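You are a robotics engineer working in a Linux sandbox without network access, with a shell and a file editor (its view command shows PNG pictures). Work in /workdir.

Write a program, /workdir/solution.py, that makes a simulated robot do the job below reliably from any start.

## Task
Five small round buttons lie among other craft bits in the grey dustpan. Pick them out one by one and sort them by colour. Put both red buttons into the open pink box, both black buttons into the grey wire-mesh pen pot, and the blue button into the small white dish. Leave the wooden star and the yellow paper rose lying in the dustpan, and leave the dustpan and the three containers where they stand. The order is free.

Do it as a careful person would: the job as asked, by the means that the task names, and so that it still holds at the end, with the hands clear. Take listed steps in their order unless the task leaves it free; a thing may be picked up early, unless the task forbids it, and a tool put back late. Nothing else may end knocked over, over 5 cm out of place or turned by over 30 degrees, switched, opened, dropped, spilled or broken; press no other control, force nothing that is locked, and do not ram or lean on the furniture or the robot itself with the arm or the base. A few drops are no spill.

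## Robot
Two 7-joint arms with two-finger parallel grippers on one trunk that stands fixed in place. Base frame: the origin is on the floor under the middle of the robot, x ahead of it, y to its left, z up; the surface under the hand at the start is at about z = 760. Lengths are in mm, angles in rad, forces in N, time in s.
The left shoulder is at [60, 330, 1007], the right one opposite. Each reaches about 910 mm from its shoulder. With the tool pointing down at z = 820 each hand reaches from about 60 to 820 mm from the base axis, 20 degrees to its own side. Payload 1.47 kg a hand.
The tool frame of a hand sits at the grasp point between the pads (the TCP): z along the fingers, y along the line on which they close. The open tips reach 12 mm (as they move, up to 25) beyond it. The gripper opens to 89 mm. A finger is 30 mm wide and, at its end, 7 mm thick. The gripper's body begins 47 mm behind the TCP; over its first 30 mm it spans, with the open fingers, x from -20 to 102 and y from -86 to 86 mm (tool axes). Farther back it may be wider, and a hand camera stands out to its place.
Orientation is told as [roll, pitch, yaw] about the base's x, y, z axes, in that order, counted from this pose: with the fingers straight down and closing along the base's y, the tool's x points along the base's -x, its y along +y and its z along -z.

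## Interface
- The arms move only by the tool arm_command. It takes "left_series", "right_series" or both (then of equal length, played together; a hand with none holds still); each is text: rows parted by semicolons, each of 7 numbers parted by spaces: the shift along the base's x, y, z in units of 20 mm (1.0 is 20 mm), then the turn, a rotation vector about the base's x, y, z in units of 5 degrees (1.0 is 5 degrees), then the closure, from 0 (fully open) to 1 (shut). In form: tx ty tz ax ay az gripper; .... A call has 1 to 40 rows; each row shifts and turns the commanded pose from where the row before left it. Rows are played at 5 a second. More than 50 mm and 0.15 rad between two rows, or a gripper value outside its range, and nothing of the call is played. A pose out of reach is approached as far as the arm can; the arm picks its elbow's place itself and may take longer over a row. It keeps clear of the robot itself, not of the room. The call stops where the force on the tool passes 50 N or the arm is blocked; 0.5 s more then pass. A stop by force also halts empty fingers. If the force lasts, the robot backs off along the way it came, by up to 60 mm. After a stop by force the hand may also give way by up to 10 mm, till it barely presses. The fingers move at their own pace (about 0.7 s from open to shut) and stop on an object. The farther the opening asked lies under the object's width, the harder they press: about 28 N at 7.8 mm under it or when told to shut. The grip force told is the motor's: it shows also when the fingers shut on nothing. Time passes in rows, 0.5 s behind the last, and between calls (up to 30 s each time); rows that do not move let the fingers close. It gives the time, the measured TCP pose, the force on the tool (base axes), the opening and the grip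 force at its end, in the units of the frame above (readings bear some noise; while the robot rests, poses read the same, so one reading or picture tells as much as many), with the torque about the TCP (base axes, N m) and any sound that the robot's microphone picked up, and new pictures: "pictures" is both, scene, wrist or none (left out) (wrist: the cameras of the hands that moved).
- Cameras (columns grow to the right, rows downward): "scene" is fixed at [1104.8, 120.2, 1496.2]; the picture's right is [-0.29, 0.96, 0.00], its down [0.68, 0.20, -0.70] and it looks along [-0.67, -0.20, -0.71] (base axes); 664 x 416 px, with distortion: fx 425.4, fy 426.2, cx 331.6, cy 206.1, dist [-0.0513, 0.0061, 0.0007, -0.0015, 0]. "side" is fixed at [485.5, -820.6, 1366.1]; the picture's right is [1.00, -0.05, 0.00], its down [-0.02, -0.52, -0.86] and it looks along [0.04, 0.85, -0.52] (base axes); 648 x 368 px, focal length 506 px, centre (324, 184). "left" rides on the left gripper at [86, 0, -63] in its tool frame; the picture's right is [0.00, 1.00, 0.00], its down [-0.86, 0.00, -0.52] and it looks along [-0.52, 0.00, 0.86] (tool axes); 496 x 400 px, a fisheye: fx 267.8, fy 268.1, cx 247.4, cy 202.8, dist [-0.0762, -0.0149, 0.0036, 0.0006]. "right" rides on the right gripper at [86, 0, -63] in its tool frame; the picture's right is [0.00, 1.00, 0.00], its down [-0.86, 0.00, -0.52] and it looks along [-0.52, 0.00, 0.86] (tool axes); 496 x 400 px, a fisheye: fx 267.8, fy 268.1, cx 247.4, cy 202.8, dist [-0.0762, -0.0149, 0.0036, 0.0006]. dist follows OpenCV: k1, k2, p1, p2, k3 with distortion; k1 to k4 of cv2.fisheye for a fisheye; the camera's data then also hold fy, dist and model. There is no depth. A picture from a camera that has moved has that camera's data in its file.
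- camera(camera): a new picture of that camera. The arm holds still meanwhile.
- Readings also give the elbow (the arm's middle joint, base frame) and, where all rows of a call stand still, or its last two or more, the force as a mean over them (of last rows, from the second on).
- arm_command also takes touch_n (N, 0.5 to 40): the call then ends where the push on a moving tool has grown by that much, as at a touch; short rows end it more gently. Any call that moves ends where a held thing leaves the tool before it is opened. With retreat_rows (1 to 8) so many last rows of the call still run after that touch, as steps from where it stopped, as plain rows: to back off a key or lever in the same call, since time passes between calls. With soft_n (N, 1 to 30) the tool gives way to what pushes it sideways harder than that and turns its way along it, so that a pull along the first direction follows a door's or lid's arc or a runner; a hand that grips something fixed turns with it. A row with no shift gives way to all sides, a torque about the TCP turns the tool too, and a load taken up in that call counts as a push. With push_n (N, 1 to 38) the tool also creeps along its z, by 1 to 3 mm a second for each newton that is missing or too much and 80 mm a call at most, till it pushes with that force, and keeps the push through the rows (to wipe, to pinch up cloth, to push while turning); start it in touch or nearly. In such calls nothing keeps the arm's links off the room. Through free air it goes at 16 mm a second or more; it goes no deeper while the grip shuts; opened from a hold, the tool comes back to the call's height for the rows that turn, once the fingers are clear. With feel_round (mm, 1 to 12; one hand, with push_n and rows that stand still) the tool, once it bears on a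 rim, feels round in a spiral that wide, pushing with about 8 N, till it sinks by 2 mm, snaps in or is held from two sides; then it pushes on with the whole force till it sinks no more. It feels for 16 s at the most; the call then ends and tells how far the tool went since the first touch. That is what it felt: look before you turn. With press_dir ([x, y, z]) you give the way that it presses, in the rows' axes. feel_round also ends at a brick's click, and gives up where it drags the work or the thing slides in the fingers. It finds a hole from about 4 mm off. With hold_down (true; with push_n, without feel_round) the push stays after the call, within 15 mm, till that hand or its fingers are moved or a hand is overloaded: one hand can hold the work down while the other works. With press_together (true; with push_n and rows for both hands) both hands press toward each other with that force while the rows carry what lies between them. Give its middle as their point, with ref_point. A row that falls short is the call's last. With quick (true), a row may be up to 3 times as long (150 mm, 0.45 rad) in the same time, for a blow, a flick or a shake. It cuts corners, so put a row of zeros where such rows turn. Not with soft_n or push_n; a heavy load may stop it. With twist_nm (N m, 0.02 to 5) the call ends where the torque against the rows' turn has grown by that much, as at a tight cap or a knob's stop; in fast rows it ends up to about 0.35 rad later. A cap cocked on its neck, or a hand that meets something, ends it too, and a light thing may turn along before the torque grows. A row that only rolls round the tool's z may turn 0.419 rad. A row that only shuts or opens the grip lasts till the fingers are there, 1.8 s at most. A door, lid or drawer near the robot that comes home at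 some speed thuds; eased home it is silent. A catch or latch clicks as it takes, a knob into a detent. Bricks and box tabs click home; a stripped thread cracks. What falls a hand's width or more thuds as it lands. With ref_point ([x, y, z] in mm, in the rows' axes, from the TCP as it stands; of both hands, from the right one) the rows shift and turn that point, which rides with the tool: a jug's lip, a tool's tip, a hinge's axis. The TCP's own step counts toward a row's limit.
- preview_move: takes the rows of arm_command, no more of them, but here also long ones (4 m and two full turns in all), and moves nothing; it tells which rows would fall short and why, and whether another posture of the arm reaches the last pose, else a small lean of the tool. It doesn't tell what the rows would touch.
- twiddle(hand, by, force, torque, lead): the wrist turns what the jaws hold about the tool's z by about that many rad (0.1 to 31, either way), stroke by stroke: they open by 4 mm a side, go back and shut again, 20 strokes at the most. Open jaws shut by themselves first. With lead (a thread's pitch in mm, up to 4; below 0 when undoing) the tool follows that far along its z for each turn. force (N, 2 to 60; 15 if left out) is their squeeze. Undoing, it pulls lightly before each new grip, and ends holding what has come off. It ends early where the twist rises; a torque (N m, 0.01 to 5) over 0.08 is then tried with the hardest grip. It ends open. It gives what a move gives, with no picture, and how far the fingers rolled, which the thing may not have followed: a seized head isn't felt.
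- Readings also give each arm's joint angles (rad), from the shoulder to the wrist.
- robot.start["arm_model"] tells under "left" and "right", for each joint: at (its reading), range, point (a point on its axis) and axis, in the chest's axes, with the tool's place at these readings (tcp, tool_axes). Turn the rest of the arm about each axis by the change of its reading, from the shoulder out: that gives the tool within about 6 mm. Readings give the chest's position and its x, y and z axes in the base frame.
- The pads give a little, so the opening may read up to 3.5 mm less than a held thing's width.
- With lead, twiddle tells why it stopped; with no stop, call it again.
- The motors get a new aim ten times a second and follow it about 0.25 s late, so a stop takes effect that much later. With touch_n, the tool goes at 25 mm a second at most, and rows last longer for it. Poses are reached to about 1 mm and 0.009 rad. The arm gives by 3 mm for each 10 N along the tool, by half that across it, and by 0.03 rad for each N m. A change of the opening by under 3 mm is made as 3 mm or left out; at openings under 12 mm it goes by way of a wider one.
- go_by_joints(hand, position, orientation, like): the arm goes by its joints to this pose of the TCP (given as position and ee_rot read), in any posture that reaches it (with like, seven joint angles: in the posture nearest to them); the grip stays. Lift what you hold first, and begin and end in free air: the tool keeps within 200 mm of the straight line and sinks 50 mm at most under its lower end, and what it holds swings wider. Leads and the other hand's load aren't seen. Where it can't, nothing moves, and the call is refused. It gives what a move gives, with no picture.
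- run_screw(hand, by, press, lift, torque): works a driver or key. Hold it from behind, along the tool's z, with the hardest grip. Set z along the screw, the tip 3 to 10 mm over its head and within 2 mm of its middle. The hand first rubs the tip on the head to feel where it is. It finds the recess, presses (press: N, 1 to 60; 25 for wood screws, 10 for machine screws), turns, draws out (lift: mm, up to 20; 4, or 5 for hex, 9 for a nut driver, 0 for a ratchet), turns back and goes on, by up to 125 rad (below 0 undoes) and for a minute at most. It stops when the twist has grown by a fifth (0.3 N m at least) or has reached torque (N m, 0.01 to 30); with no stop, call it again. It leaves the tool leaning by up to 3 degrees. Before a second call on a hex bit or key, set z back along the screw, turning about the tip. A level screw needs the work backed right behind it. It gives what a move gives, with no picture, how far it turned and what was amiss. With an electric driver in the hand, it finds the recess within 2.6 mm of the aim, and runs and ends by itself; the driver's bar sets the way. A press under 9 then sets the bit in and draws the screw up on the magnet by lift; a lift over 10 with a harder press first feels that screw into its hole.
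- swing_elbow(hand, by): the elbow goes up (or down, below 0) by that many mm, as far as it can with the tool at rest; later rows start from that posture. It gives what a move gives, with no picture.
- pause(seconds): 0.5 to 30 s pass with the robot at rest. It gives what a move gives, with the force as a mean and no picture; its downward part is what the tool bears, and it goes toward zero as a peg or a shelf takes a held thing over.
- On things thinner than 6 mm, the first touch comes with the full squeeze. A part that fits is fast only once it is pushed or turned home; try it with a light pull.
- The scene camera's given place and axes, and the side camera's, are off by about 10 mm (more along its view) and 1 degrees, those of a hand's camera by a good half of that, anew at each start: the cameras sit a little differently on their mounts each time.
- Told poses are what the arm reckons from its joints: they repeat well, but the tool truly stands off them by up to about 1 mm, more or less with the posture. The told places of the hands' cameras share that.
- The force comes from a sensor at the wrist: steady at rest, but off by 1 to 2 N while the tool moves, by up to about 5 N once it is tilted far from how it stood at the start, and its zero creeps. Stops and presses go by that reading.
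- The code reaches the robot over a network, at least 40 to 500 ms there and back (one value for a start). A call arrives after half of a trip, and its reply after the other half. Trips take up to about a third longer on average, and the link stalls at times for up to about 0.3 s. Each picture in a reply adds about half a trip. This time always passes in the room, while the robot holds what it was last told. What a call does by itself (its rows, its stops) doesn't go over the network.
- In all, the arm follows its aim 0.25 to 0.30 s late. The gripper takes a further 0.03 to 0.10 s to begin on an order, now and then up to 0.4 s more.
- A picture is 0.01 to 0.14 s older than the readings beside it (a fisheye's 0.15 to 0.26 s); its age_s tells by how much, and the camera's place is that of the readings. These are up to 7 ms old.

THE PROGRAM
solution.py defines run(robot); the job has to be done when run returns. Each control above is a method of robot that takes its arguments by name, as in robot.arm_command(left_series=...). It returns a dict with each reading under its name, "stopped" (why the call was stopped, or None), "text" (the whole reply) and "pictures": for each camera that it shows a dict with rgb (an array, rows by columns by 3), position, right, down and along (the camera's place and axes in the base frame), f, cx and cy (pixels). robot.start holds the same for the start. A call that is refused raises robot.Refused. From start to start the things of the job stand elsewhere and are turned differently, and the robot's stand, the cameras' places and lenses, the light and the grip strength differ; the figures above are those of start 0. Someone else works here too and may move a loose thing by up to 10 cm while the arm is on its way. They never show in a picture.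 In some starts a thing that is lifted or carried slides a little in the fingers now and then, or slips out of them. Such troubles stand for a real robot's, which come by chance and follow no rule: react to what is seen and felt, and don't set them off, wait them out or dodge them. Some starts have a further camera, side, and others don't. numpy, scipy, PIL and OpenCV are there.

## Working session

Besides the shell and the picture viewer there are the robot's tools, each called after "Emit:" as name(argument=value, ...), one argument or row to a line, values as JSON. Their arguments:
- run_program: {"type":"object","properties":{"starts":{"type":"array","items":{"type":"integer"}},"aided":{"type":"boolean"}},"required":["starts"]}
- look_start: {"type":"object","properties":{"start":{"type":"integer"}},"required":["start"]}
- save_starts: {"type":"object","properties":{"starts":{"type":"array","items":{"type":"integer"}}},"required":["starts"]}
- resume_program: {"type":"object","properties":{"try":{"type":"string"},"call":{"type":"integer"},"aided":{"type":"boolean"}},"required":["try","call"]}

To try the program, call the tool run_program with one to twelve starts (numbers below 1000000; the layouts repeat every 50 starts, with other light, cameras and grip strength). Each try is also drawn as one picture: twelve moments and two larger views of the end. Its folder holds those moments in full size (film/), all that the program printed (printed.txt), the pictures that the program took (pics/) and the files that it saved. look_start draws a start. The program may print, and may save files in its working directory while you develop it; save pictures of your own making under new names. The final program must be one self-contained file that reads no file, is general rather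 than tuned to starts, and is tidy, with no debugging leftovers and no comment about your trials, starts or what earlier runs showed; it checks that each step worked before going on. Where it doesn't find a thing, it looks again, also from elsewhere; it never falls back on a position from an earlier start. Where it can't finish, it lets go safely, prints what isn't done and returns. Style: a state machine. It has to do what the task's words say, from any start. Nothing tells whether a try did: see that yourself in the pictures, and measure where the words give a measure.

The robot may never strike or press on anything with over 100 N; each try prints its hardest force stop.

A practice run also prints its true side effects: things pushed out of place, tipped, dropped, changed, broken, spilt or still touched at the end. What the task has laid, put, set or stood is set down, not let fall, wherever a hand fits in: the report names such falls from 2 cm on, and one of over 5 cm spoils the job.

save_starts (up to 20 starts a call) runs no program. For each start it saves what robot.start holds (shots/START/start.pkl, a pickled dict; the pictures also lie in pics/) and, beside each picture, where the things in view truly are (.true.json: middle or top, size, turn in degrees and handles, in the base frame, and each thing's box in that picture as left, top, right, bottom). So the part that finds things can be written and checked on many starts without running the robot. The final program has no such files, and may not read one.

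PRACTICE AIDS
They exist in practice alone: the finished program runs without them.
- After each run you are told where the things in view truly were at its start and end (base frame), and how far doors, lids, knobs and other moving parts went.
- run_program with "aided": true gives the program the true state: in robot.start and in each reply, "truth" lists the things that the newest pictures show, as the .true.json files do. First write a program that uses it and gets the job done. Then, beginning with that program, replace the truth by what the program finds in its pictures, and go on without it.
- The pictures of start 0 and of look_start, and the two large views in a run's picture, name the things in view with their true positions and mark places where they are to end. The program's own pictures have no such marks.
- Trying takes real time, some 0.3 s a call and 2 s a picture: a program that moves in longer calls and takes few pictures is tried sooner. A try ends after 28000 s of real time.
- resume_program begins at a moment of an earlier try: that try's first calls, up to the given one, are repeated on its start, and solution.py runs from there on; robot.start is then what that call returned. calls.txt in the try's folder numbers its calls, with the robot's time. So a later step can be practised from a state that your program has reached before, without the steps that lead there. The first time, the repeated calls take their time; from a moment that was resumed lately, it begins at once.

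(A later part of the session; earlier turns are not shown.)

```bash
cd /workdir && ls && wc -l src/*.py && cat src/a_head.py
```

```text
build.sh
but.pkl
common.py
dbg.py
dr.py
false.pkl
kin.py
ls_truth.py
match.pkl
pics
runs
shots
sm.py
solution.py
src
src_bak_014
start0
t_bits.py
t_but.py
t_but2.py
t_coarse.py
t_col.py
t_cover.py
t_expo.py
t_false.py
t_fb.py
t_id.py
t_match.py
t_plan.py
t_pot.py
t_rel.py
t_rel2.py
t_seq.py
t_spot.py
t_up.py
tr.py
v.py
vis0.py
x_lip.py
xlib.py
  121 src/a_head.py
  349 src/b_vision.py
  460 src/c_motion.py
  432 src/d_job.py
   89 src/z_dev.py
 1451 total
"""Sort the five buttons out of the dustpan: red to the box, black to the pot, blue to the dish.

The right hand does the job and its camera does all the looking.  Lengths are in mm and angles
in rad, in the base frame; places on the table are complex numbers x + iy.
"""
from collections import namedtuple
from copy import copy
from dataclasses import dataclass, replace
from itertools import product

import cv2
import numpy as np
from scipy.ndimage import maximum_filter1d
from scipy.optimize import least_squares
from scipy.sparse.csgraph import dijkstra
from scipy.spatial import KDTree
from scipy.spatial.distance import cdist
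from scipy.spatial.transform import Rotation

TABLE, TABLE_EDGE = 760.0, 230.0             # its height, and where it begins in front of the robot
HOME = {"red": "box", "black": "pot", "blue": "dish"}
WANTED = {"red": 2, "black": 2, "blue": 1}

BUTTON_RADIUS, BUTTON_HEIGHT = 11.0, 4.0
BOX_HALF, BOX_HEIGHT = (95.0, 75.0), 40.0
POT_RADIUS, POT_HEIGHT = 40.0, 98.0
DISH_RADIUS, DISH_HEIGHT = 42.0, 30.0
PAN_HALF, PAN_HEIGHT, PAN_LIP = (108.0, 122.0), 47.0, 44.0      # the handle points along its x
BOTTLE_RADIUS, BOTTLE_HEIGHT = 20.0, 132.0
RADIUS = {"pot": POT_RADIUS, "dish": DISH_RADIUS, "bottle": BOTTLE_RADIUS}
FLOOR = {"pan": 3.5, "box": 2.0, "pot": 4.0, "dish": 7.0, "table": 0.0}
LIP = ([0, 41, 45, 50], [0, 7, 5, FLOOR["pan"]])                # the pan's floor, from its edge inward
SEAT = ([-11, 11, 41, 59], [0, 1.9, 7, FLOOR["pan"]])           # the underside of a button lying there
RAMP = 0.17                                                     # the slope of the lip

FULL_OPENING, FINGER_HALF = 89.0, 15.0
TIP = 25.0                                   # the fingertips of a narrow grip, beyond the TCP
CAMERA = np.array([86.0, 0.0, -63.0])        # in the tool frame
CAMERA_AXES = np.array([[0, 1, 0], [-0.8562, 0, -0.5167], [-0.5167, 0, 0.8562]])
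DOWN = np.diag([-1.0, 1.0, -1.0])            # the tool's axes at zero roll, pitch and yaw
UP = np.array([0.0, 0.0, 1.0])
SHOULDER = np.array([60.0, -330.0, 1007.0])
WRIST_BACK, WRIST_OFFSET = 272.0, 76.0       # the wrist's centre, from the fingertips
WRIST_RANGE = (150.0, 640.0)                 # its distance from the shoulder
UPRIGHT_REACH, FULL_REACH = 700.0, 930.0     # from the shoulder: without leaning, and at all

TRAVEL = 125.0                               # fingertip height that clears the pot
AIM = 52.0                                   # one from which a grasp is aimed
CARRY = 46.0                                 # one that just clears the box and the dish
GATE = {"box": CARRY, "dish": CARRY, "pot": 120.0}    # where the way down into each begins
POT_DEPTH = 48.5                             # the finger links meet the pot's rim below this
ROLL = 0.14                                  # a sideways lean that puts one fingertip down first
OPEN, GRIP, RELEASE = 36.0, 12.0, 27.0       # openings asked for: to straddle, hold and let go


# ---------------------------------------------------------------------------------- geometry

def unit(angle):
    return np.exp(1j * np.asarray(angle))


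def wrap(angle):
    return float(np.angle(unit(angle)))


def point(place, height=0.0):
    """Base-frame points at the given places, so high above the table."""
    place = np.asarray(place, complex)
    return np.stack(np.broadcast_arrays(place.real, place.imag, TABLE + np.asarray(height)), -1)


def place_of(points):
    return points[..., 0] + 1j * points[..., 1]


def turn(vector):
    return Rotation.from_rotvec(vector).as_matrix()


def grid(reach, step):
    steps = np.arange(-round(reach / step), round(reach / step) + 1) * step
    return steps[:, None] + 1j * steps[None, :]


def circle(radius, count=48):
    return radius * unit(np.arange(count) * 2 * np.pi / count)


def line(start, end, step=10.0):
    return np.linspace(start, end, max(2, int(abs(end - start) / step) + 1)).astype(complex)


def polyline(corners, step=10.0):
    return np.concatenate([corners[:1]]
                          + [line(a, b, step)[1:] for a, b in zip(corners, corners[1:])])


def corners_of(half):
    """A rectangle's corners, anticlockwise and back to the first."""
    return np.array([1, -1, -1, 1, 1]) * half[0] + np.array([1j, 1j, -1j, -1j, 1j]) * half[1]


def distance_to(places, others):
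    """From each of the places to the nearest of the others."""
    if not len(others):
        return np.full(np.shape(places), np.inf)
    return KDTree(point(others)).query(point(places))[0]


def in_work_area(places):
    return (np.real(places) > TABLE_EDGE) & (np.abs(places - place_of(SHOULDER)) < FULL_REACH)


def block(xs, ys, zs):
    return np.array([(x, y, z) for x in xs for y in ys for z in zs], float)


def tip_reach(opening):
    """How far the fingertips stand beyond the TCP: they swing on links as they close."""
    return TIP - 55.0 + np.sqrt(55.0 ** 2 - (opening / 2 - 9.0) ** 2)
```

```bash
cd /workdir && cat src/b_vision.py
```

```text
# ------------------------------------------------------------------------------------ vision

class Lens:
    """What is learnt about the hand's camera: the error of its mount and its colour cast."""

    def __init__(self):
        self.mount = np.zeros(6)
        self.cast = None


class View:
    """One picture of a hand's fisheye, with its colours as logarithms relative to the table."""

    def __init__(self, picture, lens, opening, holding=False):
        self.picture, self.lens = picture, lens
        self.position = np.asarray(picture["position"], float)
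        self.axes = np.array([picture[k] for k in ("right", "down", "along")], float)
        self.clear = self._clear_pixels(opening, holding)
        colour = np.log(picture["rgb"].astype(np.float32) + 8.0)
        seen = colour[self.clear > 0]
        light = seen.mean(1)
        low, high = np.percentile(light, [60, 90])
        if lens.cast is None:
            table = np.median(seen[(light >= low) & (light <= high)], 0)
            lens.cast = table - table.mean()
        self.colour = (colour - lens.cast - high).astype(np.float32)

    def _pixels(self, rays, mount=None):
        mount = self.lens.mount if mount is None else mount
        rays = (rays - mount[:3]) @ turn(mount[3:])
        p = self.picture
        off_axis = np.maximum(np.hypot(rays[..., 0], rays[..., 1]), 1e-9)
        angle = np.minimum(np.arctan2(off_axis, rays[..., 2]), 1.5)
        scale = angle * np.polyval([*p["dist"][::-1], 1.0], angle ** 2) / off_axis
        return np.stack([p["f"] * scale * rays[..., 0] + p["cx"],
                         p["fy"] * scale * rays[..., 1] + p["cy"]], -1)

    def project(self, points, mount=None):
        return self._pixels((points - self.position) @ self.axes.T, mount)

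    def _clear_pixels(self, opening, holding):
        """The pixels that are inside the image circle and not hidden by the hand."""
        p = self.picture
        clear = np.zeros(p["rgb"].shape[:2], np.uint8)
        cv2.circle(clear, (round(p["cx"]), round(p["cy"])), round(0.97 * p["f"]), 1, -1)
        half, tip = opening / 2, tip_reach(opening)
        parts = [block((-25, 25), (-55, 0, 55), (-47, -62))]
        for side in (-1, 1):
            inner = 0 if holding else side * half
            parts.append(np.vstack([block((-16, 16), (inner, side * (half + 8)), (tip, tip - 8)),
                                    block((-12, 12), (inner, side * (half + 17)), (tip - 11,))]))
            parts.append(block((-16, 16), side * (half + np.array([0, 17])), (tip - 11, tip - 45)))
            parts.append(np.vstack([block((-14, 14), side * (half + np.array([0, 22])), (tip - 42,)),
                                    block((-14, 14), (side * 10, side * (half + 58)), (-48,))]))
        for part in parts:
            corners = self._pixels((part - CAMERA) @ CAMERA_AXES.T).round().astype(np.int32)
            cv2.fillConvexPoly(clear, cv2.convexHull(corners), 0)
        margin = 7 if self.lens.mount.any() else 21
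        return cv2.erode(clear, np.ones((margin, margin), np.uint8))

    def without(self, points):
        """The same view with the outline of these points blanked out."""
        other = copy(self)
        other.clear = self.clear.copy()
        outline = cv2.convexHull(self.project(points).round().astype(np.int32))
        cv2.fillConvexPoly(other.clear, outline, 0)
        return other

    def sees(self, points):
        columns, rows = self.project(points).round().astype(int).T
        inside = (rows >= 0) & (rows < self.clear.shape[0]) & (columns >= 0) \
            & (columns < self.clear.shape[1])
        return inside & (self.clear[rows * inside, columns * inside] > 0)


class Plan:
    """A view redrawn as a map of a level plane, and cues between -1 and 1 that are read off it."""

    def __init__(self, view, centre, reach, step, height):
        places = centre + grid(reach, step)
        self.origin, self.step, self.eye = places[0, 0], step, place_of(view.position)
        pixels = view.project(point(places, height)).astype(np.float32)
        self.colour = cv2.remap(view.colour, pixels, None, cv2.INTER_LINEAR,
                                borderMode=cv2.BORDER_REPLICATE)
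        self.seen = cv2.remap(view.clear, pixels, None, cv2.INTER_NEAREST).astype(np.float32)
        self.blur = max(0.8, np.linalg.norm(point(centre, height) - view.position)
                        / view.picture["f"] / step * 0.7)
        self.cues = {"seen": self.seen}

    def _edges(self):
        """Edges as complex numbers: twice the angle of their normal, and their strength."""
        smooth = cv2.GaussianBlur(self.colour, (0, 0), self.blur)
        slope = (cv2.Sobel(smooth, -1, 0, 1) + 1j * cv2.Sobel(smooth, -1, 1, 0)) * self.blur / 8
        return (slope ** 2).sum(2) / ((np.abs(slope) ** 2).sum(2) + 0.03 ** 2)

    def _cue(self, name):
        if name == "edge":
            return self._edges()
        red, green, blue = cv2.split(cv2.GaussianBlur(self.colour, (0, 0), self.blur))
        light = (red + green + blue) / 3
        tint = np.maximum(np.maximum(red, green), blue) - np.minimum(np.minimum(red, green), blue)
        cue = {"pink": lambda: np.minimum((red - green - 0.09) / 0.03, (red - blue - 0.03) / 0.05),
               "grey": lambda: np.minimum((-light - 0.45) / 0.2, (blue - red + 0.16) / 0.06),
               "white": lambda: np.minimum((light + 0.95) / 0.3, (0.17 - tint) / 0.06),
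               "green": lambda: np.minimum((green - np.maximum(red, blue) - 0.06) / 0.04,
                                           (-light - 0.3) / 0.15),
               "warm": lambda: np.minimum(red - blue - 0.16, green - blue - 0.09) / 0.05,
               "red": lambda: np.minimum(red - green - 0.3, 0.3 - green + blue) / 0.05,
               "blue": lambda: (blue - red - 0.28) / 0.05,
               "black": lambda: np.minimum(cv2.morphologyEx(light, cv2.MORPH_BLACKHAT, np.ones((27, 27)))
                                           - 0.3 - 0.4 * np.maximum(light + 1.3, 0), 0.3 - tint) / 0.05,
               "light": lambda: (light + 1.1) / 0.4}[name]()
        return np.clip(cue, -1, 1)

    def cue(self, name):
        if name not in self.cues:
            self.cues[name] = self._cue(name) * self.seen
        return self.cues[name]

    def read(self, name, places):
        return self.cue(name)[self.index(places)]

    def index(self, places):
        cells = (places - self.origin) / self.step
        last = len(self.seen) - 1
        return (np.clip(np.rint(cells.real), 0, last).astype(int),
                np.clip(np.rint(cells.imag), 0, last).astype(int))


Probe = namedtuple("Probe", "cue height places weight normal facing", defaults=[0, 0])
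# A shape needs the score "confirm" where it is expected, and the score "accept" anywhere else.
Shape = namedtuple("Shape", "probes symmetry step confirm accept")


@dataclass
class Thing:
    place: complex
    yaw: float = 0.0
    score: float = 0.0
    colour: str = None
    upended: bool = False                       # a button on its edge; it faces along its yaw

    def local(self, places):
        return (places - self.place) * unit(-self.yaw)

    def world(self, places):
        return self.place + places * unit(self.yaw)


def ring(radius, height, weight, count=48):
    return Probe("edge", height, circle(radius, count), weight, circle(1, count))


def wall(cue, start, end, height, weight):
    """Probes on both sides of a wall that runs anticlockwise round a thing.

    The outline is the wall's top for a camera on its inner side, and its foot otherwise.
    """
    outward = -1j * unit(np.angle(end - start))
    return [Probe(cue, level, line(start, end, 15) - side * gap * outward, side * weight / 4,
                  facing=facing * outward)
            for level, facing in ((height, -1), (2, 1)) for gap in (2.5, 10.0) for side in (1, -1)]


def pan_probes():
    a, b = PAN_HALF
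    lip = -a + PAN_LIP

    def across(x):
        return line(x - 1j * (b - 6), x + 1j * (b - 6), 16)

    def sides(start, end, y):
        return np.r_[line(start + 1j * y, end + 1j * y), line(start - 1j * y, end - 1j * y)]

    return [Probe("grey", 3, np.r_[circle(45, 8), circle(90, 16)], 0.04),
            Probe("light", 3, np.r_[across(-a - 9), across(lip + 9)], 0.12),
            Probe("light", 3, np.r_[across(-a + 9), across(lip - 9)], -0.12),
            Probe("light", 3, sides(-a + 6, lip - 6, b - 9), -0.06),
            Probe("light", 3, sides(-a + 4, lip - 20, b + 9), 0.06),
            Probe("grey", PAN_HEIGHT, across(a + 9), -0.04),
            Probe("edge", 3, np.r_[across(-a), across(lip)], 0.16, 1),
            Probe("edge", PAN_HEIGHT, across(a), 0.08, 1),
            Probe("edge", 3, sides(-a + 4, lip - 20, b - 1), 0.08, 1j),
            Probe("edge", 25, sides(-45, -15, b - 1), 0.10, 1j),
            Probe("edge", PAN_HEIGHT, sides(52, a - 6, b - 1), 0.14, 1j)]


def box_probes():
    corners = corners_of(BOX_HALF)
    probes = [Probe("pink", 2, circle(45, 12), 0.12)]
    for start, end in zip(corners, corners[1:]):
        trim = 8 * unit(np.angle(end - start))
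        probes += wall("pink", start + trim, end - trim, BOX_HEIGHT, 0.22)
    return probes


SHAPES = {
    "pan": Shape(pan_probes(), 1, 10.0, 0.5, 0.66),
    "box": Shape(box_probes(), 2, 10.0, 0.5, 0.72),
    "pot": Shape([Probe("grey", 2, np.r_[circle(33, 16), circle(18, 8)], 0.2),
                  Probe("grey", 2, circle(50, 24), -0.1), ring(POT_RADIUS - 0.5, 2, 0.35),
                  ring(POT_RADIUS, POT_HEIGHT, 0.2), ring(POT_RADIUS - 4, POT_HEIGHT, 0.15),
                  Probe("warm", 2, np.r_[circle(40, 16), circle(35, 16)], -0.2)],
                 0, 2.0, 0.5, 0.6),
    "dish": Shape([ring(DISH_RADIUS, DISH_HEIGHT, 0.5), ring(DISH_RADIUS - 3.5, DISH_HEIGHT, 0.3),
                   Probe("white", DISH_HEIGHT, np.r_[circle(40, 16), circle(30, 12)], 0.2)],
                  0, 2.0, 0.38, 0.6),
}


def _probe(probe, plans, places, yaw):
    """For each place: the mean cue under a probe, the share of it in view, and whether it applies."""
    offsets = probe.places * unit(yaw)
    plan = plans[probe.height]
    cells = plan.index(places[:, None] + offsets)
    values = plan.cue(probe.cue)[cells]
    if probe.cue == "edge":
        values = (values * np.conj(probe.normal * unit(yaw)) ** 2).real
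    applies = ((plan.eye - places - offsets[0]) * np.conj(probe.facing * unit(yaw))).real >= 0
    return values.mean(1) * applies, plan.seen[cells].mean(1) * applies, applies


def _rate(shape, plans, places, yaw):
    """How well the shape fits at each of the places; a part of it may be out of view."""
    weights = np.array([probe.weight for probe in shape.probes])
    values, seen, applies = np.stack([_probe(p, plans, places, yaw) for p in shape.probes], -1)
    return values @ weights / np.maximum(seen @ np.abs(weights), 0.7 * applies @ np.abs(weights))


def match(view, shape, centre, reach):
    """The best fit of a shape within reach of centre, searched from coarse to fine."""
    size = max(np.abs(probe.places).max() for probe in shape.probes) + 4
    heights = {probe.height for probe in shape.probes}
    step, yaw_step, origin, limit = shape.step, np.radians(7.5), centre, reach
    yaws = np.arange(0, 2 * np.pi / shape.symmetry, yaw_step) if shape.symmetry else [0.0]
    for fineness in ((2.0, 1.0, 1.0) if shape.symmetry else (1.5, 0.5)):
        plans = {h: Plan(view, centre, reach + size, fineness, h) for h in heights}
        places = (centre + grid(reach, step)).ravel()
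        likely = _probe(shape.probes[0], plans, places, 0.0)[0] > 0.15
        places = places[likely & in_work_area(places) & (np.abs(places - origin) < limit)]
        if not len(places):
            return Thing(centre)
        scores = np.array([_rate(shape, plans, places, yaw) for yaw in yaws])
        i, j = np.unravel_index(scores.argmax(), scores.shape)
        best = Thing(complex(places[j]), float(yaws[i]), float(scores[i, j]))
        centre, reach, step, yaw_step = best.place, 2.5 * step, step / 4, yaw_step / 3
        yaws = best.yaw + yaw_step * np.arange(-3, 4) if shape.symmetry else yaws
    return best


def find_bottle(views, centre, reach):
    """The green glue bottle, the one tall thing about: an upright column that is green in all views."""
    places = centre + grid(reach, 4.0)
    rated, seen = [], []
    for view in views:
        plans = [Plan(view, centre, reach, 4.0, height) for height in (25, 40, 55, 70, 85)]
        seen.append(np.all([plan.seen for plan in plans], 0))
        rated.append(np.mean([plan.cue("green") for plan in plans], 0) * seen[-1])
    scores = cv2.GaussianBlur(np.sum(rated, 0) / np.maximum(np.sum(seen, 0), 1.5), (0, 0), 1.5)
    return Thing(complex(places.flat[scores.argmax()]), score=float(scores.max()))


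def colour_of(plan, place):
    """A button's colour; "glare" where a reflection hides it, and None for any other bit."""
    face = plan.colour[plan.index(place + np.r_[circle(4, 12), circle(7, 20), circle(9, 28)])]
    around = np.median(plan.colour[plan.index(place + circle(15, 32))].mean(1))
    red, green, blue = face.T
    if np.median(red - green) > 0.4 and np.median(green - blue) < 0.3:
        return "red"
    if np.median(blue - red) > 0.35:
        return "blue"
    if np.median(green - blue) > 0.2:
        return None
    light = np.median(face.mean(1))
    return "black" if light < around - 0.2 and np.median(np.ptp(face, axis=1)) < 0.25 else "glare"


def find_buttons(view, centre, reach, floor=FLOOR["pan"], accept=0.5):
    """The round edges of a button's size around centre, each with its colour, best first."""
    step = 0.5 if reach < 60 else 1.0
    plan = Plan(view, centre, reach + 18, step, floor + 0.6 * BUTTON_HEIGHT)
    offsets = grid(BUTTON_RADIUS + 3, step) + 1e-9
    band = np.exp(-0.5 * ((np.abs(offsets) - BUTTON_RADIUS) / 0.6) ** 2)
    pattern = band / band.sum() * (offsets / np.abs(offsets)) ** 2
    edges = plan.cue("edge")
    scores = sum(cv2.filter2D(np.float32(part(edges)), -1, np.float32(part(pattern)))
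                 for part in (np.real, np.imag))
    window = np.ones((int(14 / step) | 1,) * 2, np.uint8)
    buttons = []
    for i, j in zip(*np.nonzero((scores > accept) & (scores == cv2.dilate(scores, window)))):
        if abs(plan.origin + step * complex(i, j) - centre) > reach:
            continue
        shift = [(line[2] - line[0]) / (4 * line[1] - 2 * line[0] - 2 * line[2] + 1e-9)
                 for line in (scores[i - 1:i + 2, j], scores[i, j - 1:j + 2])]
        place = complex(plan.origin + step * complex(i + shift[0], j + shift[1]))
        buttons.append(Thing(place, score=float(scores[i, j]), colour=colour_of(plan, place)))
    return sorted((b for b in buttons if b.colour), key=lambda b: -b.score)


def find_upended(view, centre, reach, colour):
    """Buttons that stand on their edge: lone oval patches of the colour, as long as a button."""
    plan = Plan(view, centre, reach, 1.0, BUTTON_RADIUS)
    patches = np.uint8(plan.cue(colour) > 0)
    hidden = cv2.dilate(np.uint8(plan.seen == 0), np.ones((7, 7)))
    buttons = []
    for outline in cv2.findContours(patches, cv2.RETR_EXTERNAL, cv2.CHAIN_APPROX_NONE)[0]:
        (j, i), (width, length), angle = cv2.minAreaRect(outline)
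        if width > length:
            width, length, angle = length, width, angle + 90
        oval = 2.5 < width < 0.9 * length and cv2.contourArea(outline) > 0.6 * width * length
        if oval and 16.5 < length < 31 and not hidden[outline[:, 0, 1], outline[:, 0, 0]].any():
            buttons.append(Thing(complex(plan.origin + complex(i, j)), np.radians(90 - angle),
                                 colour=colour, upended=True))
    return buttons


def calibrate(lens, views, centre):
    """Fit the error of the camera's mount so that all views agree on where the buttons lie.

    Returns whether they do agree in the end.
    """
    height = FLOOR["pan"] + 0.6 * BUTTON_HEIGHT
    spread = np.array([6.0, 6.0, 6.0, 0.012, 0.012, 0.012])
    for link in (24.0, 6.0):
        tracks = []
        for view in views:
            for button in find_buttons(view, centre, 150):
                sight = (view, view.project(point(button.place, height)), button.place)
                near = [t for t in tracks if abs(np.mean([s[2] for s in t]) - button.place) < link]
                if near:
                    near[0].append(sight)
                else:
                    tracks.append([sight])
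        tracks = [track for track in tracks if len(track) >= 3]
        if sum(len(track) for track in tracks) < 10:
            return False

        def misfit(values):
            places = values[6::2] + 1j * values[7::2]
            errors = [view.project(point(place, height), values[:6] * spread) - pixel
                      for track, place in zip(tracks, places) for view, pixel, _ in track]
            return np.r_[np.ravel(errors) / 0.5, values[:6]]

        guess = np.array([track[0][2] for track in tracks])
        fit = least_squares(misfit, np.r_[lens.mount / spread, guess.view(float)], loss="soft_l1")
        lens.mount = fit.x[:6] * spread
    return np.percentile(np.abs(fit.fun[:-6]), 80) * 0.5 < 1.2
```

```bash
cd /workdir && cat src/c_motion.py
```

```text
# ------------------------------------------------------------------------ poses and clearance

@dataclass
class Pose:
    """Where the fingertips are, which way the hand's camera side faces, and how the tool leans."""
    tip: np.ndarray
    heading: float
    lean: complex = 0j

    @property
    def axes(self):
        return (turn([self.lean.imag, -self.lean.real, 0]) @ turn([0, 0, self.heading - np.pi])
                @ DOWN)

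    @property
    def tcp(self):
        return self.tip - TIP * self.axes[:, 2]

    @property
    def place(self):
        return complex(place_of(self.tip))

    @property
    def height(self):
        return self.tip[2] - TABLE

    @property
    def wrist(self):
        along = self.axes[:, 2]
        flange = self.tip - WRIST_BACK * along
        inward = SHOULDER - flange
        inward = inward - (inward @ along) * along
        return flange + WRIST_OFFSET * inward / np.linalg.norm(inward)

    @property
    def in_reach(self):
        return WRIST_RANGE[0] < np.linalg.norm(self.wrist - SHOULDER) < WRIST_RANGE[1]

    def moved(self, shift):
        return replace(self, tip=self.tip + shift)

    def eased(self):
        """This pose drawn in as far as it takes to keep the elbow from locking straight."""
        arm = self.wrist - SHOULDER
        excess = max(0.0, 1 - (WRIST_RANGE[1] + 2) / np.linalg.norm(arm))
        return self.moved(-excess * arm * (1, 1, 0))

    def lifted(self, height):
        """This pose moved straight up till the fingertips are so high."""
        return self.moved((height - self.height) * UP)

    def backed(self, height):
        """This pose drawn back along the fingers till their tips are so high."""
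        along = self.axes[:, 2]
        return self.moved(along * (height - self.height) / along[2])

    def towards(self, other, share):
        return Pose(self.tip + share * (other.tip - self.tip),
                    self.heading + share * (other.heading - self.heading),
                    self.lean + share * (other.lean - self.lean))


def bearing(place):
    """The direction from the shoulder to a place; the last joint is centred at this heading."""
    return float(np.angle(place - place_of(SHOULDER)))


def leans(place):
    """Leans of the tool away from or towards the shoulder, from none to the most."""
    outward = abs(place - place_of(SHOULDER)) > 400
    return np.radians(np.arange(0, 60, 2)) * unit(bearing(place)) * (1 if outward else -0.5)


def looking_at(place, height, swing=0.0, stand_off=0.0):
    """The least leaning pose from which the camera sees a place; stand_off brings it overhead."""
    heading = bearing(place) + swing
    for lean in leans(place):
        pose = Pose(point(place - stand_off * unit(heading)), heading, lean).backed(height)
        if pose.in_reach:
            break
    return pose


def hand_blocks(opening):
    """The hand as blocks (lowest corner, highest corner) in tool axes, from the fingertips."""
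    half = opening / 2
    blocks = [((-21, -54, -102), (30, 54, -72)), ((-30, -54, -120), (30, 54, -102)),
              ((-45, -54, -300), (45, 54, -120)), ((-64, -20, -150), (-30, 20, -105)),
              ((30, -20, -135), (114, 20, -92))]
    for width, thickness, low, high in ((16, 7.5, 0, 45), (10, 16, 11, 45), (10, 27, 45, 52),
                                        (10, 42, 52, 60), (10, 56, 60, 75)):
        blocks += [((-width, half, -high), (width, half + thickness, -low)),
                   ((-width, -half - thickness, -high), (width, -half, -low))]
    return np.array(blocks, float)


def clearance(pose, opening, cloud):
    """The gap between the obstacle points and the hand or the forearm; below 0 they overlap."""
    blocks, wrist = hand_blocks(opening), pose.wrist
    local = (cloud - pose.tip) @ pose.axes
    local = local[(np.abs(local[:, 1]) < 105) & (np.abs(local[:, 0]) < 45 - 1.5 * local[:, 2]), None]
    outside = np.maximum(blocks[:, 0] - local, local - blocks[:, 1])
    gaps = np.linalg.norm(np.maximum(outside, 0), axis=2) + np.minimum(outside.max(2), 0)
    forearm = wrist + np.outer([0, 60, 120], (SHOULDER - wrist) / np.linalg.norm(SHOULDER - wrist))
    return min(gaps.min(initial=25.0), cdist(cloud, forearm).min(initial=np.inf) - 48)


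def body(name, thing):
    """Points on the parts of a thing that the hand could run into."""
    def stack(*layers):
        return np.vstack([point(thing.world(places), height) for places, height in layers])

    if name == "pan":
        a, b = PAN_HALF
        side = line(-a, a, 4)
        slope = np.interp(side.real, [-a, 48], [4, PAN_HEIGHT])
        back = line(a - 1j * b, a + 1j * b, 4)
        return stack(*[(side + 1j * y, slope * share) for y in (-b + 1, b - 1) for share in (0.4, 1)],
                     (back, 20), (back, PAN_HEIGHT), (back - 14, PAN_HEIGHT),
                     (line(a, a + 128) + 10j, 62), (line(a, a + 128) - 10j, 62))
    if name == "box":
        return stack(*[(polyline(corners_of(np.subtract(BOX_HALF, 1)), 4), height)
                       for height in (6, 15, 27, BOX_HEIGHT)])
    if name == "pot":
        return stack(*[(circle(POT_RADIUS, 40), height) for height in (8, 30, 55, 78, POT_HEIGHT)])
    if name == "dish":
        return stack((circle(DISH_RADIUS - 1), DISH_HEIGHT), (circle(35), 19), (circle(29), 13))
    if name == "bottle":
        return stack(*[(circle(BOTTLE_RADIUS + 3, 16), height) for height in (10, 35, 60, 90)],
                     (circle(15, 12), 110), (circle(10, 8), BOTTLE_HEIGHT))
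    return stack((circle(BUTTON_RADIUS if name == "button" else 15, 16), 6))


def gap_to(name, thing, places):
    """How far places lie outside a thing's outline; below 0 they are inside."""
    local = thing.local(places)
    if name in RADIUS:
        return np.abs(local) - RADIUS[name]
    half = PAN_HALF if name == "pan" else BOX_HALF
    return np.maximum(np.abs(local.real) - half[0], np.abs(local.imag) - half[1])


def ground(things, places, lip=LIP):
    """The height of what a button would lie on: the dustpan's lip is a ramp, the dish is hollow."""
    inward = things["pan"].local(places).real + PAN_HALF[0]
    profiles = {"pan": np.interp(inward, *lip),
                "box": FLOOR["box"],
                "dish": np.interp(np.abs(places - things["dish"].place), [22, 30], [7, 13])}
    return sum(np.where(gap_to(name, things[name], places) < 0, height, 0.0)
               for name, height in profiles.items())


# ---------------------------------------------------------------------------------- planning

def path_clearance(pose, opening, cloud):
    """The least clearance at a pose and on the ways to and from it."""
    stages = [pose, pose.moved(12 * UP), pose.moved(40 * UP), pose.backed(pose.height + 40)]
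    return min(clearance(stage, opening, cloud) for stage in stages)


def corner_rise(lean):
    """How much higher than their lower corner the middle of leaning fingertips is."""
    return FINGER_HALF * np.sin(abs(lean))


def usable(pose, height=AIM):
    """Whether the arm reaches a pose and the way straight down to it."""
    return pose.in_reach and pose.lifted(height).in_reach


def stances(place, step, most, ahead=0.0):
    """Poses at a place for many headings, each leaning along its heading no more than it must
    to reach so far ahead of it."""
    for swing in np.radians(np.arange(-135, 136, step)):
        heading = bearing(place) + swing
        for tilt in np.radians(np.arange(0, most + 1, 2) if abs(swing) < 1.4 else [0]):
            if usable(Pose(point(place + ahead * unit(heading), 5), heading, tilt * unit(heading))):
                yield Pose(point(place, 5), heading, tilt * unit(heading)), swing
                break


def straddle(stance, offset, opening, things):
    """The pose in which the fingertips stand on the ground beside a button, and by how much they
    then stay above its underside while they close."""
    place, axes = stance.place, stance.axes
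    centre = place + offset * unit(stance.heading)
    across = np.linspace(BUTTON_RADIUS, opening / 2 + 5, 4)
    soles = block(np.linspace(-FINGER_HALF, FINGER_HALF, 7), np.r_[across, -across], (0,)) @ axes.T
    level = (ground(things, centre + place_of(soles)) - soles[:, 2]).max()
    pinch = block((-offset,), (-BUTTON_RADIUS, BUTTON_RADIUS), (0,)) @ axes.T
    shortfall = (level + pinch[:, 2] - ground(things, centre + place_of(pinch), SEAT)).max()
    return replace(stance, tip=point(centre, level)), max(0.0, shortfall)


def plan_grasp(place, things, cloud, attempt):
    """The pose and opening that straddle a button best, or None if the fingers can't get at it.

    The button is thin, so the fingertips must come down to what it lies on, and they must close
    on nothing else.  Each further attempt prefers another turn of the hand.
    """
    liked = (0.0, 1.2, -1.2, 0.6)[attempt % 4]
    pan, choices = things["pan"], list(stances(place, 15, 14))
    if gap_to("pan", pan, place) < 0 and pan.local(place).real < PAN_LIP - PAN_HALF[0]:
        choices += [(replace(stance, lean=RAMP * unit(pan.yaw)), swing) for stance, swing in choices]
    options = []
    for (stance, swing), offset, opening in product(choices, (0, -6, 6, -10, 10), (OPEN, 29.0)):
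        pose, shortfall = straddle(stance, offset, opening, things)
        if shortfall > 1.4 or not usable(pose) \
                or min(clearance(pose, width, cloud) for width in (14, 22)) < 0:
            continue
        room = path_clearance(pose, opening, cloud)
        if room > 0:
            cost = abs(swing - liked) + 0.3 * abs(offset) + 0.4 * (OPEN - opening) + 8 * shortfall
            options.append((min(room, 9.0) - 0.8 * cost, pose, opening))
    return max(options, key=lambda option: option[0])[1:] if options else None


def presses(place, height):
    """Ways to put a fingertip on top of a button: (cost, pose, opening).

    The shut fingers may overlap just a part of it; one finger alone gets into a narrow slot.
    """
    for stance, swing in stances(place, 15, 44, FINGER_HALF):
        forward, tilt = unit(stance.heading), abs(stance.lean)
        alongs = np.array([0, -5, 5]) + FINGER_HALF * np.cos(tilt) if tilt else (0, -7, 7, -14, 14)
        for side, along in product((0, -1, 1), alongs):
            roll = -1j * side * forward * ROLL
            for across in (0, -3, 3) if side else (0, -5, 5, -10, 10):
                spread = side * (OPEN / 2 + 4)
                pose = Pose(point(place + forward * (along + 1j * (across - spread)),
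                                  height + corner_rise(tilt) + abs(spread) * ROLL),
                            stance.heading, stance.lean + roll)
                aside = np.hypot(along - alongs[0], across * 1.5)
                yield abs(swing) + 0.25 * aside + 10 * tilt + 4 * abs(side), pose, OPEN * abs(side)


def sweep_clearance(pose, opening, shift, cloud):
    return min(path_clearance(pose.moved(shift), opening, cloud),
               *(clearance(pose.moved(share * shift), opening, cloud) for share in (0.25, 0.5, 0.75)))


def ease(places, things, cloud):
    """How easy it would be to grasp a button at the places."""
    heights = cloud[:, 2] - TABLE
    room = distance_to(places, place_of(cloud[(heights > 5) & (heights < 35)]))
    crowding = np.exp(-np.abs(places[:, None] - place_of(cloud[heights > 12])) / 40).sum(1)
    uneven = np.ptp(ground(things, places[:, None] + circle(24, 12)), axis=1)
    far = np.maximum(np.abs(places - place_of(SHOULDER)) - UPRIGHT_REACH, 0)
    return np.minimum(room, 36) - 0.6 * crowding * (room < 24) - 1.5 * uneven - 0.4 * far


def plan_drag(place, things, cloud):
    """The pose, opening and shift that slide a button towards where it can be grasped, or None."""
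    low = place_of(cloud[(cloud[:, 2] < TABLE + 35) & (cloud[:, 2] > TABLE + 5)])
    pulls = np.outer([20, 35, 55, 80, 110], circle(1, 48) * unit(things["pan"].yaw))
    paths = place + np.outer(pulls, np.linspace(0, 1, 16))
    room, heights, ends = distance_to(paths, low), ground(things, paths, SEAT), paths[:, -1]
    merit = ease(ends, things, cloud) - ease(paths[0, :1], things, cloud) - 0.1 * np.abs(ends - place)
    free = (room.min(1) >= np.minimum(room[:, 0], 15) - 2.5) & (ends.real > TABLE_EDGE + 40) \
        & (heights.max(1) < heights[:, 0] + 1) & (merit > -6)
    options = []
    for cost, pose, opening in sorted(presses(place, heights[0, 0] + BUTTON_HEIGHT), key=lambda p: p[0]):
        if usable(pose) and clearance(pose, opening, cloud) > 0:
            options.append((min(path_clearance(pose, opening, cloud), 4.0) - cost, pose, opening))
        if len(options) == 60:
            break
    options = sorted(options, key=lambda option: -option[0])[:8]
    for end, (_, pose, opening) in product(ends[free][np.argsort(-merit[free])][:40], options):
        shift = point(end) - point(place)
        if usable(pose.moved(shift)) and sweep_clearance(pose, opening, shift, cloud) > -0.5:
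            return pose, opening, shift
    return None


def plan_topple(button, things, cloud):
    """The pose, opening and shift that push over a button that stands on its edge, or None."""
    options = []
    for veer in np.radians([0, 180, 30, -30, 150, -150]):
        way = unit(button.yaw + veer)
        start, shift = button.place - 26 * way, point(34 * way) - point(0)
        for stance, swing in stances(start, 30, 44, 34):
            pose = stance.lifted(ground(things, button.place) + 12 + corner_rise(stance.lean))
            room = min(path_clearance(pose, 0.0, cloud), sweep_clearance(pose, 0.0, shift, cloud))
            if room > 0 and usable(pose.moved(shift)):
                cost = abs(swing) + 10 * abs(stance.lean) + 6 * abs(np.sin(veer))
                options.append((min(room, 15.0) - cost, pose, 0.0, shift))
    return max(options, key=lambda option: option[0])[1:] if options else None


SHUN = {"box": ([5, 35], [6, 0]), "dish": ([5, 30], [40, 0]),          # gaps, and their costs
        "pot": ([10, 30, 60], [100, 5, 0]), "bottle": ([40, 75], [60, 0])}


def hazard(places, things, bits, goal):
    """The cost of carrying a button over places: what the hand could hit there, and how hard it
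    would be to fetch the button if it slipped."""
    def within(gap, full, none, cost):
        return np.interp(gap, [full, none], [cost, 0])

    gaps = {name: gap_to(name, thing, places) for name, thing in things.items()}
    along = things["pan"].local(places).real + PAN_HALF[0]
    walls = {**gaps, "pan": np.maximum(gaps["pan"], 2 * (35 - along))}
    nearest, second = np.sort(list(walls.values()), axis=0)[:2]
    return 1 + within(distance_to(places, bits), 12, 30, 6) \
        + within(places.real, TABLE_EDGE, TABLE_EDGE + 60, 15) \
        + np.interp(np.abs(places - place_of(SHOULDER)) - UPRIGHT_REACH, [0, 120, 200], [0, 3, 20]) \
        + within(np.abs(gaps["pan"]), 12, 35, 1) * np.interp(along, [10, 30, 110, 200], [1, 3, 5, 40]) \
        + within(nearest + second, 40, 65, 30) * (nearest > -10) \
        + within(gaps["pot"], 55, 65, 1) * within(gaps[goal], 20, 45, 60) * (goal != "pot") \
        + sum(np.interp(gaps[name], *SHUN[name]) for name in gaps.keys() - {"pan", goal})


def plan_route(start, end, things, bits, goal):
    """The corners of the cheapest way from start to end."""
    middle = (start + end) / 2
    field = hazard(middle + grid(480, 8.0), things, bits, goal)
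    nodes = (middle + grid(abs(end - start) / 2 + 110, 32.0)).ravel()
    nodes = np.r_[start, end, nodes[np.abs(nodes - start) + np.abs(nodes - end)
                                    < abs(end - start) + 260]]
    legs = nodes - nodes[:, None]
    cost = np.zeros(legs.shape)
    for share in np.linspace(0.025, 0.975, 20):
        cells = (nodes[:, None] + share * legs - middle) / 8.0 + (1 + 1j) * (len(field) // 2)
        rows, columns = (np.clip(np.rint(part), 0, len(field) - 1).astype(int)
                         for part in (cells.real, cells.imag))
        cost += field[rows, columns] * np.abs(legs) / 20
    previous = dijkstra(np.where(np.abs(legs) < 260, cost + 20, 0), indices=1,
                        return_predecessors=True)[1]
    route = [0]
    while route[-1] != 1:
        route.append(previous[route[-1]])
    return nodes[route]


def carry_poses(start, route, goal, things):
    """Poses along a route, as low as what stands there allows."""
    tall = np.vstack([body(name, things[name]) for name in things.keys() & {"pot", "bottle"}])
    low = np.vstack([body(name, things[name]) for name in ("pan", "box")])
    places, poses = polyline(route, 18), []
    for place, share in zip(places, np.linspace(0, 1, len(places))):
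        pose = replace(start.towards(goal, share), tip=point(place, CARRY))
        if not pose.in_reach:
            pose.lean = looking_at(place, CARRY).lean
        while clearance(pose, RELEASE, tall) < 16 or clearance(pose, RELEASE, low) < 3:
            pose = pose.moved(1.5 * UP)
        poses.append(pose)
    heights = maximum_filter1d([pose.height for pose in poses], 3)
    return [pose.lifted(height) for pose, height in zip(poses, heights)] + [goal]


def plan_release(name, thing, cloud, taken):
    """The pose that sets a button down in a container, clear of its walls and of what is in it."""
    spots = {"box": [complex(x, y) for x in np.linspace(-50, 50, 5) for y in (-30, 0, 30)],
             "dish": np.array([0, 7, -8, -16, -25]) * unit(bearing(thing.place) - thing.yaw),
             "pot": [0j]}[name]
    floor = POT_HEIGHT - POT_DEPTH if name == "pot" else FLOOR[name]
    options = []
    for spot in spots:
        place = thing.world(spot)
        crowding = sum(max(0.0, 40 - abs(spot - other)) for other in taken)
        beyond = max(0.0, abs(place - place_of(SHOULDER)) - abs(thing.place - place_of(SHOULDER)))
        fitting = [lean for lean in leans(place)
                   if usable(Pose(point(place, floor), 0.0, lean), GATE[name])]
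        for lean in fitting[:1] + fitting[5:16:5] * (name == "dish"):
            for swing in np.radians(np.arange(-120, 121, 30) if abs(lean) < 0.2 else [-25, 0, 25]):
                cost = 1.5 * abs(swing) + 12 * abs(lean) + 0.04 * abs(spot) + 0.5 * crowding \
                    + 0.2 * beyond
                for rise in range(0, 25 if name == "dish" else 1, 3):
                    pose = Pose(point(place, floor + corner_rise(lean) + rise),
                                bearing(place) + swing, lean)
                    room = path_clearance(pose, RELEASE, cloud)
                    options.append((min(room, 20.0) + 3 * min(room, 0.0) - cost - rise, pose))
                    if room > 1.5:
                        break
    return max(options, key=lambda option: option[0])[1] if options else None


# -------------------------------------------------------------------------------------- hand

class Hand:
    """The right hand: moves through poses, grips and looks."""

    def __init__(self, robot):
        self.robot, self.reading = robot, robot.start
        self.lens = Lens()
        self.opening = FULL_OPENING

    @property
    def pose(self):
        axes = Rotation.from_euler("xyz", self.reading["right_ee_rot"]).as_matrix() @ DOWN
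        tip = np.asarray(self.reading["right_position"], float) + TIP * axes[:, 2]
        slant = complex(*axes[:2, 2])
        lean = complex(unit(np.angle(slant)) * np.arctan2(abs(slant), -axes[2, 2]))
        upright = turn([-lean.imag, lean.real, 0]) @ axes
        about = bearing(place_of(tip)) - self.reading["right_joint angles"][6]
        return Pose(tip, about + wrap(np.angle(complex(*upright[:2, 0])) - about), lean)

    @property
    def empty(self):
        return self.opening != GRIP

    @property
    def holding(self):
        return not self.empty and 19.5 < self.reading["right_width"] < 23.2

    def _row(self, shift=(0, 0, 0), rotation=(0, 0, 0)):
        values = [*np.divide(shift, 20), *np.degrees(rotation) / 5, 1 - self.opening / FULL_OPENING]
        return " ".join(f"{value:.5f}" for value in values)

    def _play(self, rows, look=False, **options):
        for first in range(0, len(rows), 40):
            pictures = "wrist" if look and first + 40 >= len(rows) else "none"
            self.reading = self.robot.arm_command(right_series=";".join(rows[first:first + 40]),
                                                  pictures=pictures, **options)
            if self.reading["stopped"]:
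                return False
        return True

    def move(self, *poses, step=35.0, look=False, **options):
        """Go through the poses in straight lines.  Returns False if the call was cut short."""
        path = [self.pose]
        for goal in poses:
            start = path[-1]
            swing = abs(goal.heading - start.heading) + abs(goal.lean - start.lean)
            count = int(max(np.linalg.norm(goal.tcp - start.tcp) / step, swing / 0.13)) + 1
            path += [start.towards(goal, stage / count).eased() for stage in range(1, count + 1)]
        rows = [self._row(b.tcp - a.tcp, Rotation.from_matrix(b.axes @ a.axes.T).as_rotvec())
                for a, b in zip(path, path[1:])]
        return self._play(rows + [self._row()] * (2 if look else 0), look, **options)

    def feel(self, *poses, step=5.0, look=False):
        """Go on slowly till something is touched.  Returns whether it was."""
        return not self.move(*poses, step=step, look=look, touch_n=3.0)

    def touch_down(self, pose, overshoot):
        """Feel the way straight down to a pose, gently for the last of it and a little beyond."""
        return self.feel(pose.lifted(self.pose.height), pose.moved(12 * UP)) \
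            or self.feel(pose.moved(-overshoot * UP), step=2.0)

    def grip(self, opening, rise=0.0):
        self.opening, before = opening, self._row(UP * rise)
        self._play([before] * (rise != 0) + [self._row()] * 2)

    def view(self):
        """What the camera shows where the hand now stands."""
        pictures = self.reading.get("pictures") or {}
        if "right" not in pictures:
            self._play([self._row()] * 2, look=True)
            pictures = self.reading.get("pictures") or {}
        if "right" not in pictures:
            pictures = self.robot.camera(camera="right")["pictures"]
        return View(pictures["right"], self.lens, self.reading["right_width"], self.holding)

    def park_left(self):
        shift = np.array([300.0, 470.0, 1130.0]) - self.reading["left_position"]
        count = int(np.linalg.norm(shift) / 40) + 1
        row = " ".join(f"{value:.5f}" for value in shift / count / 20) + " 0 0 0 0"
        self.reading = self.robot.arm_command(left_series=";".join([row] * count))
```

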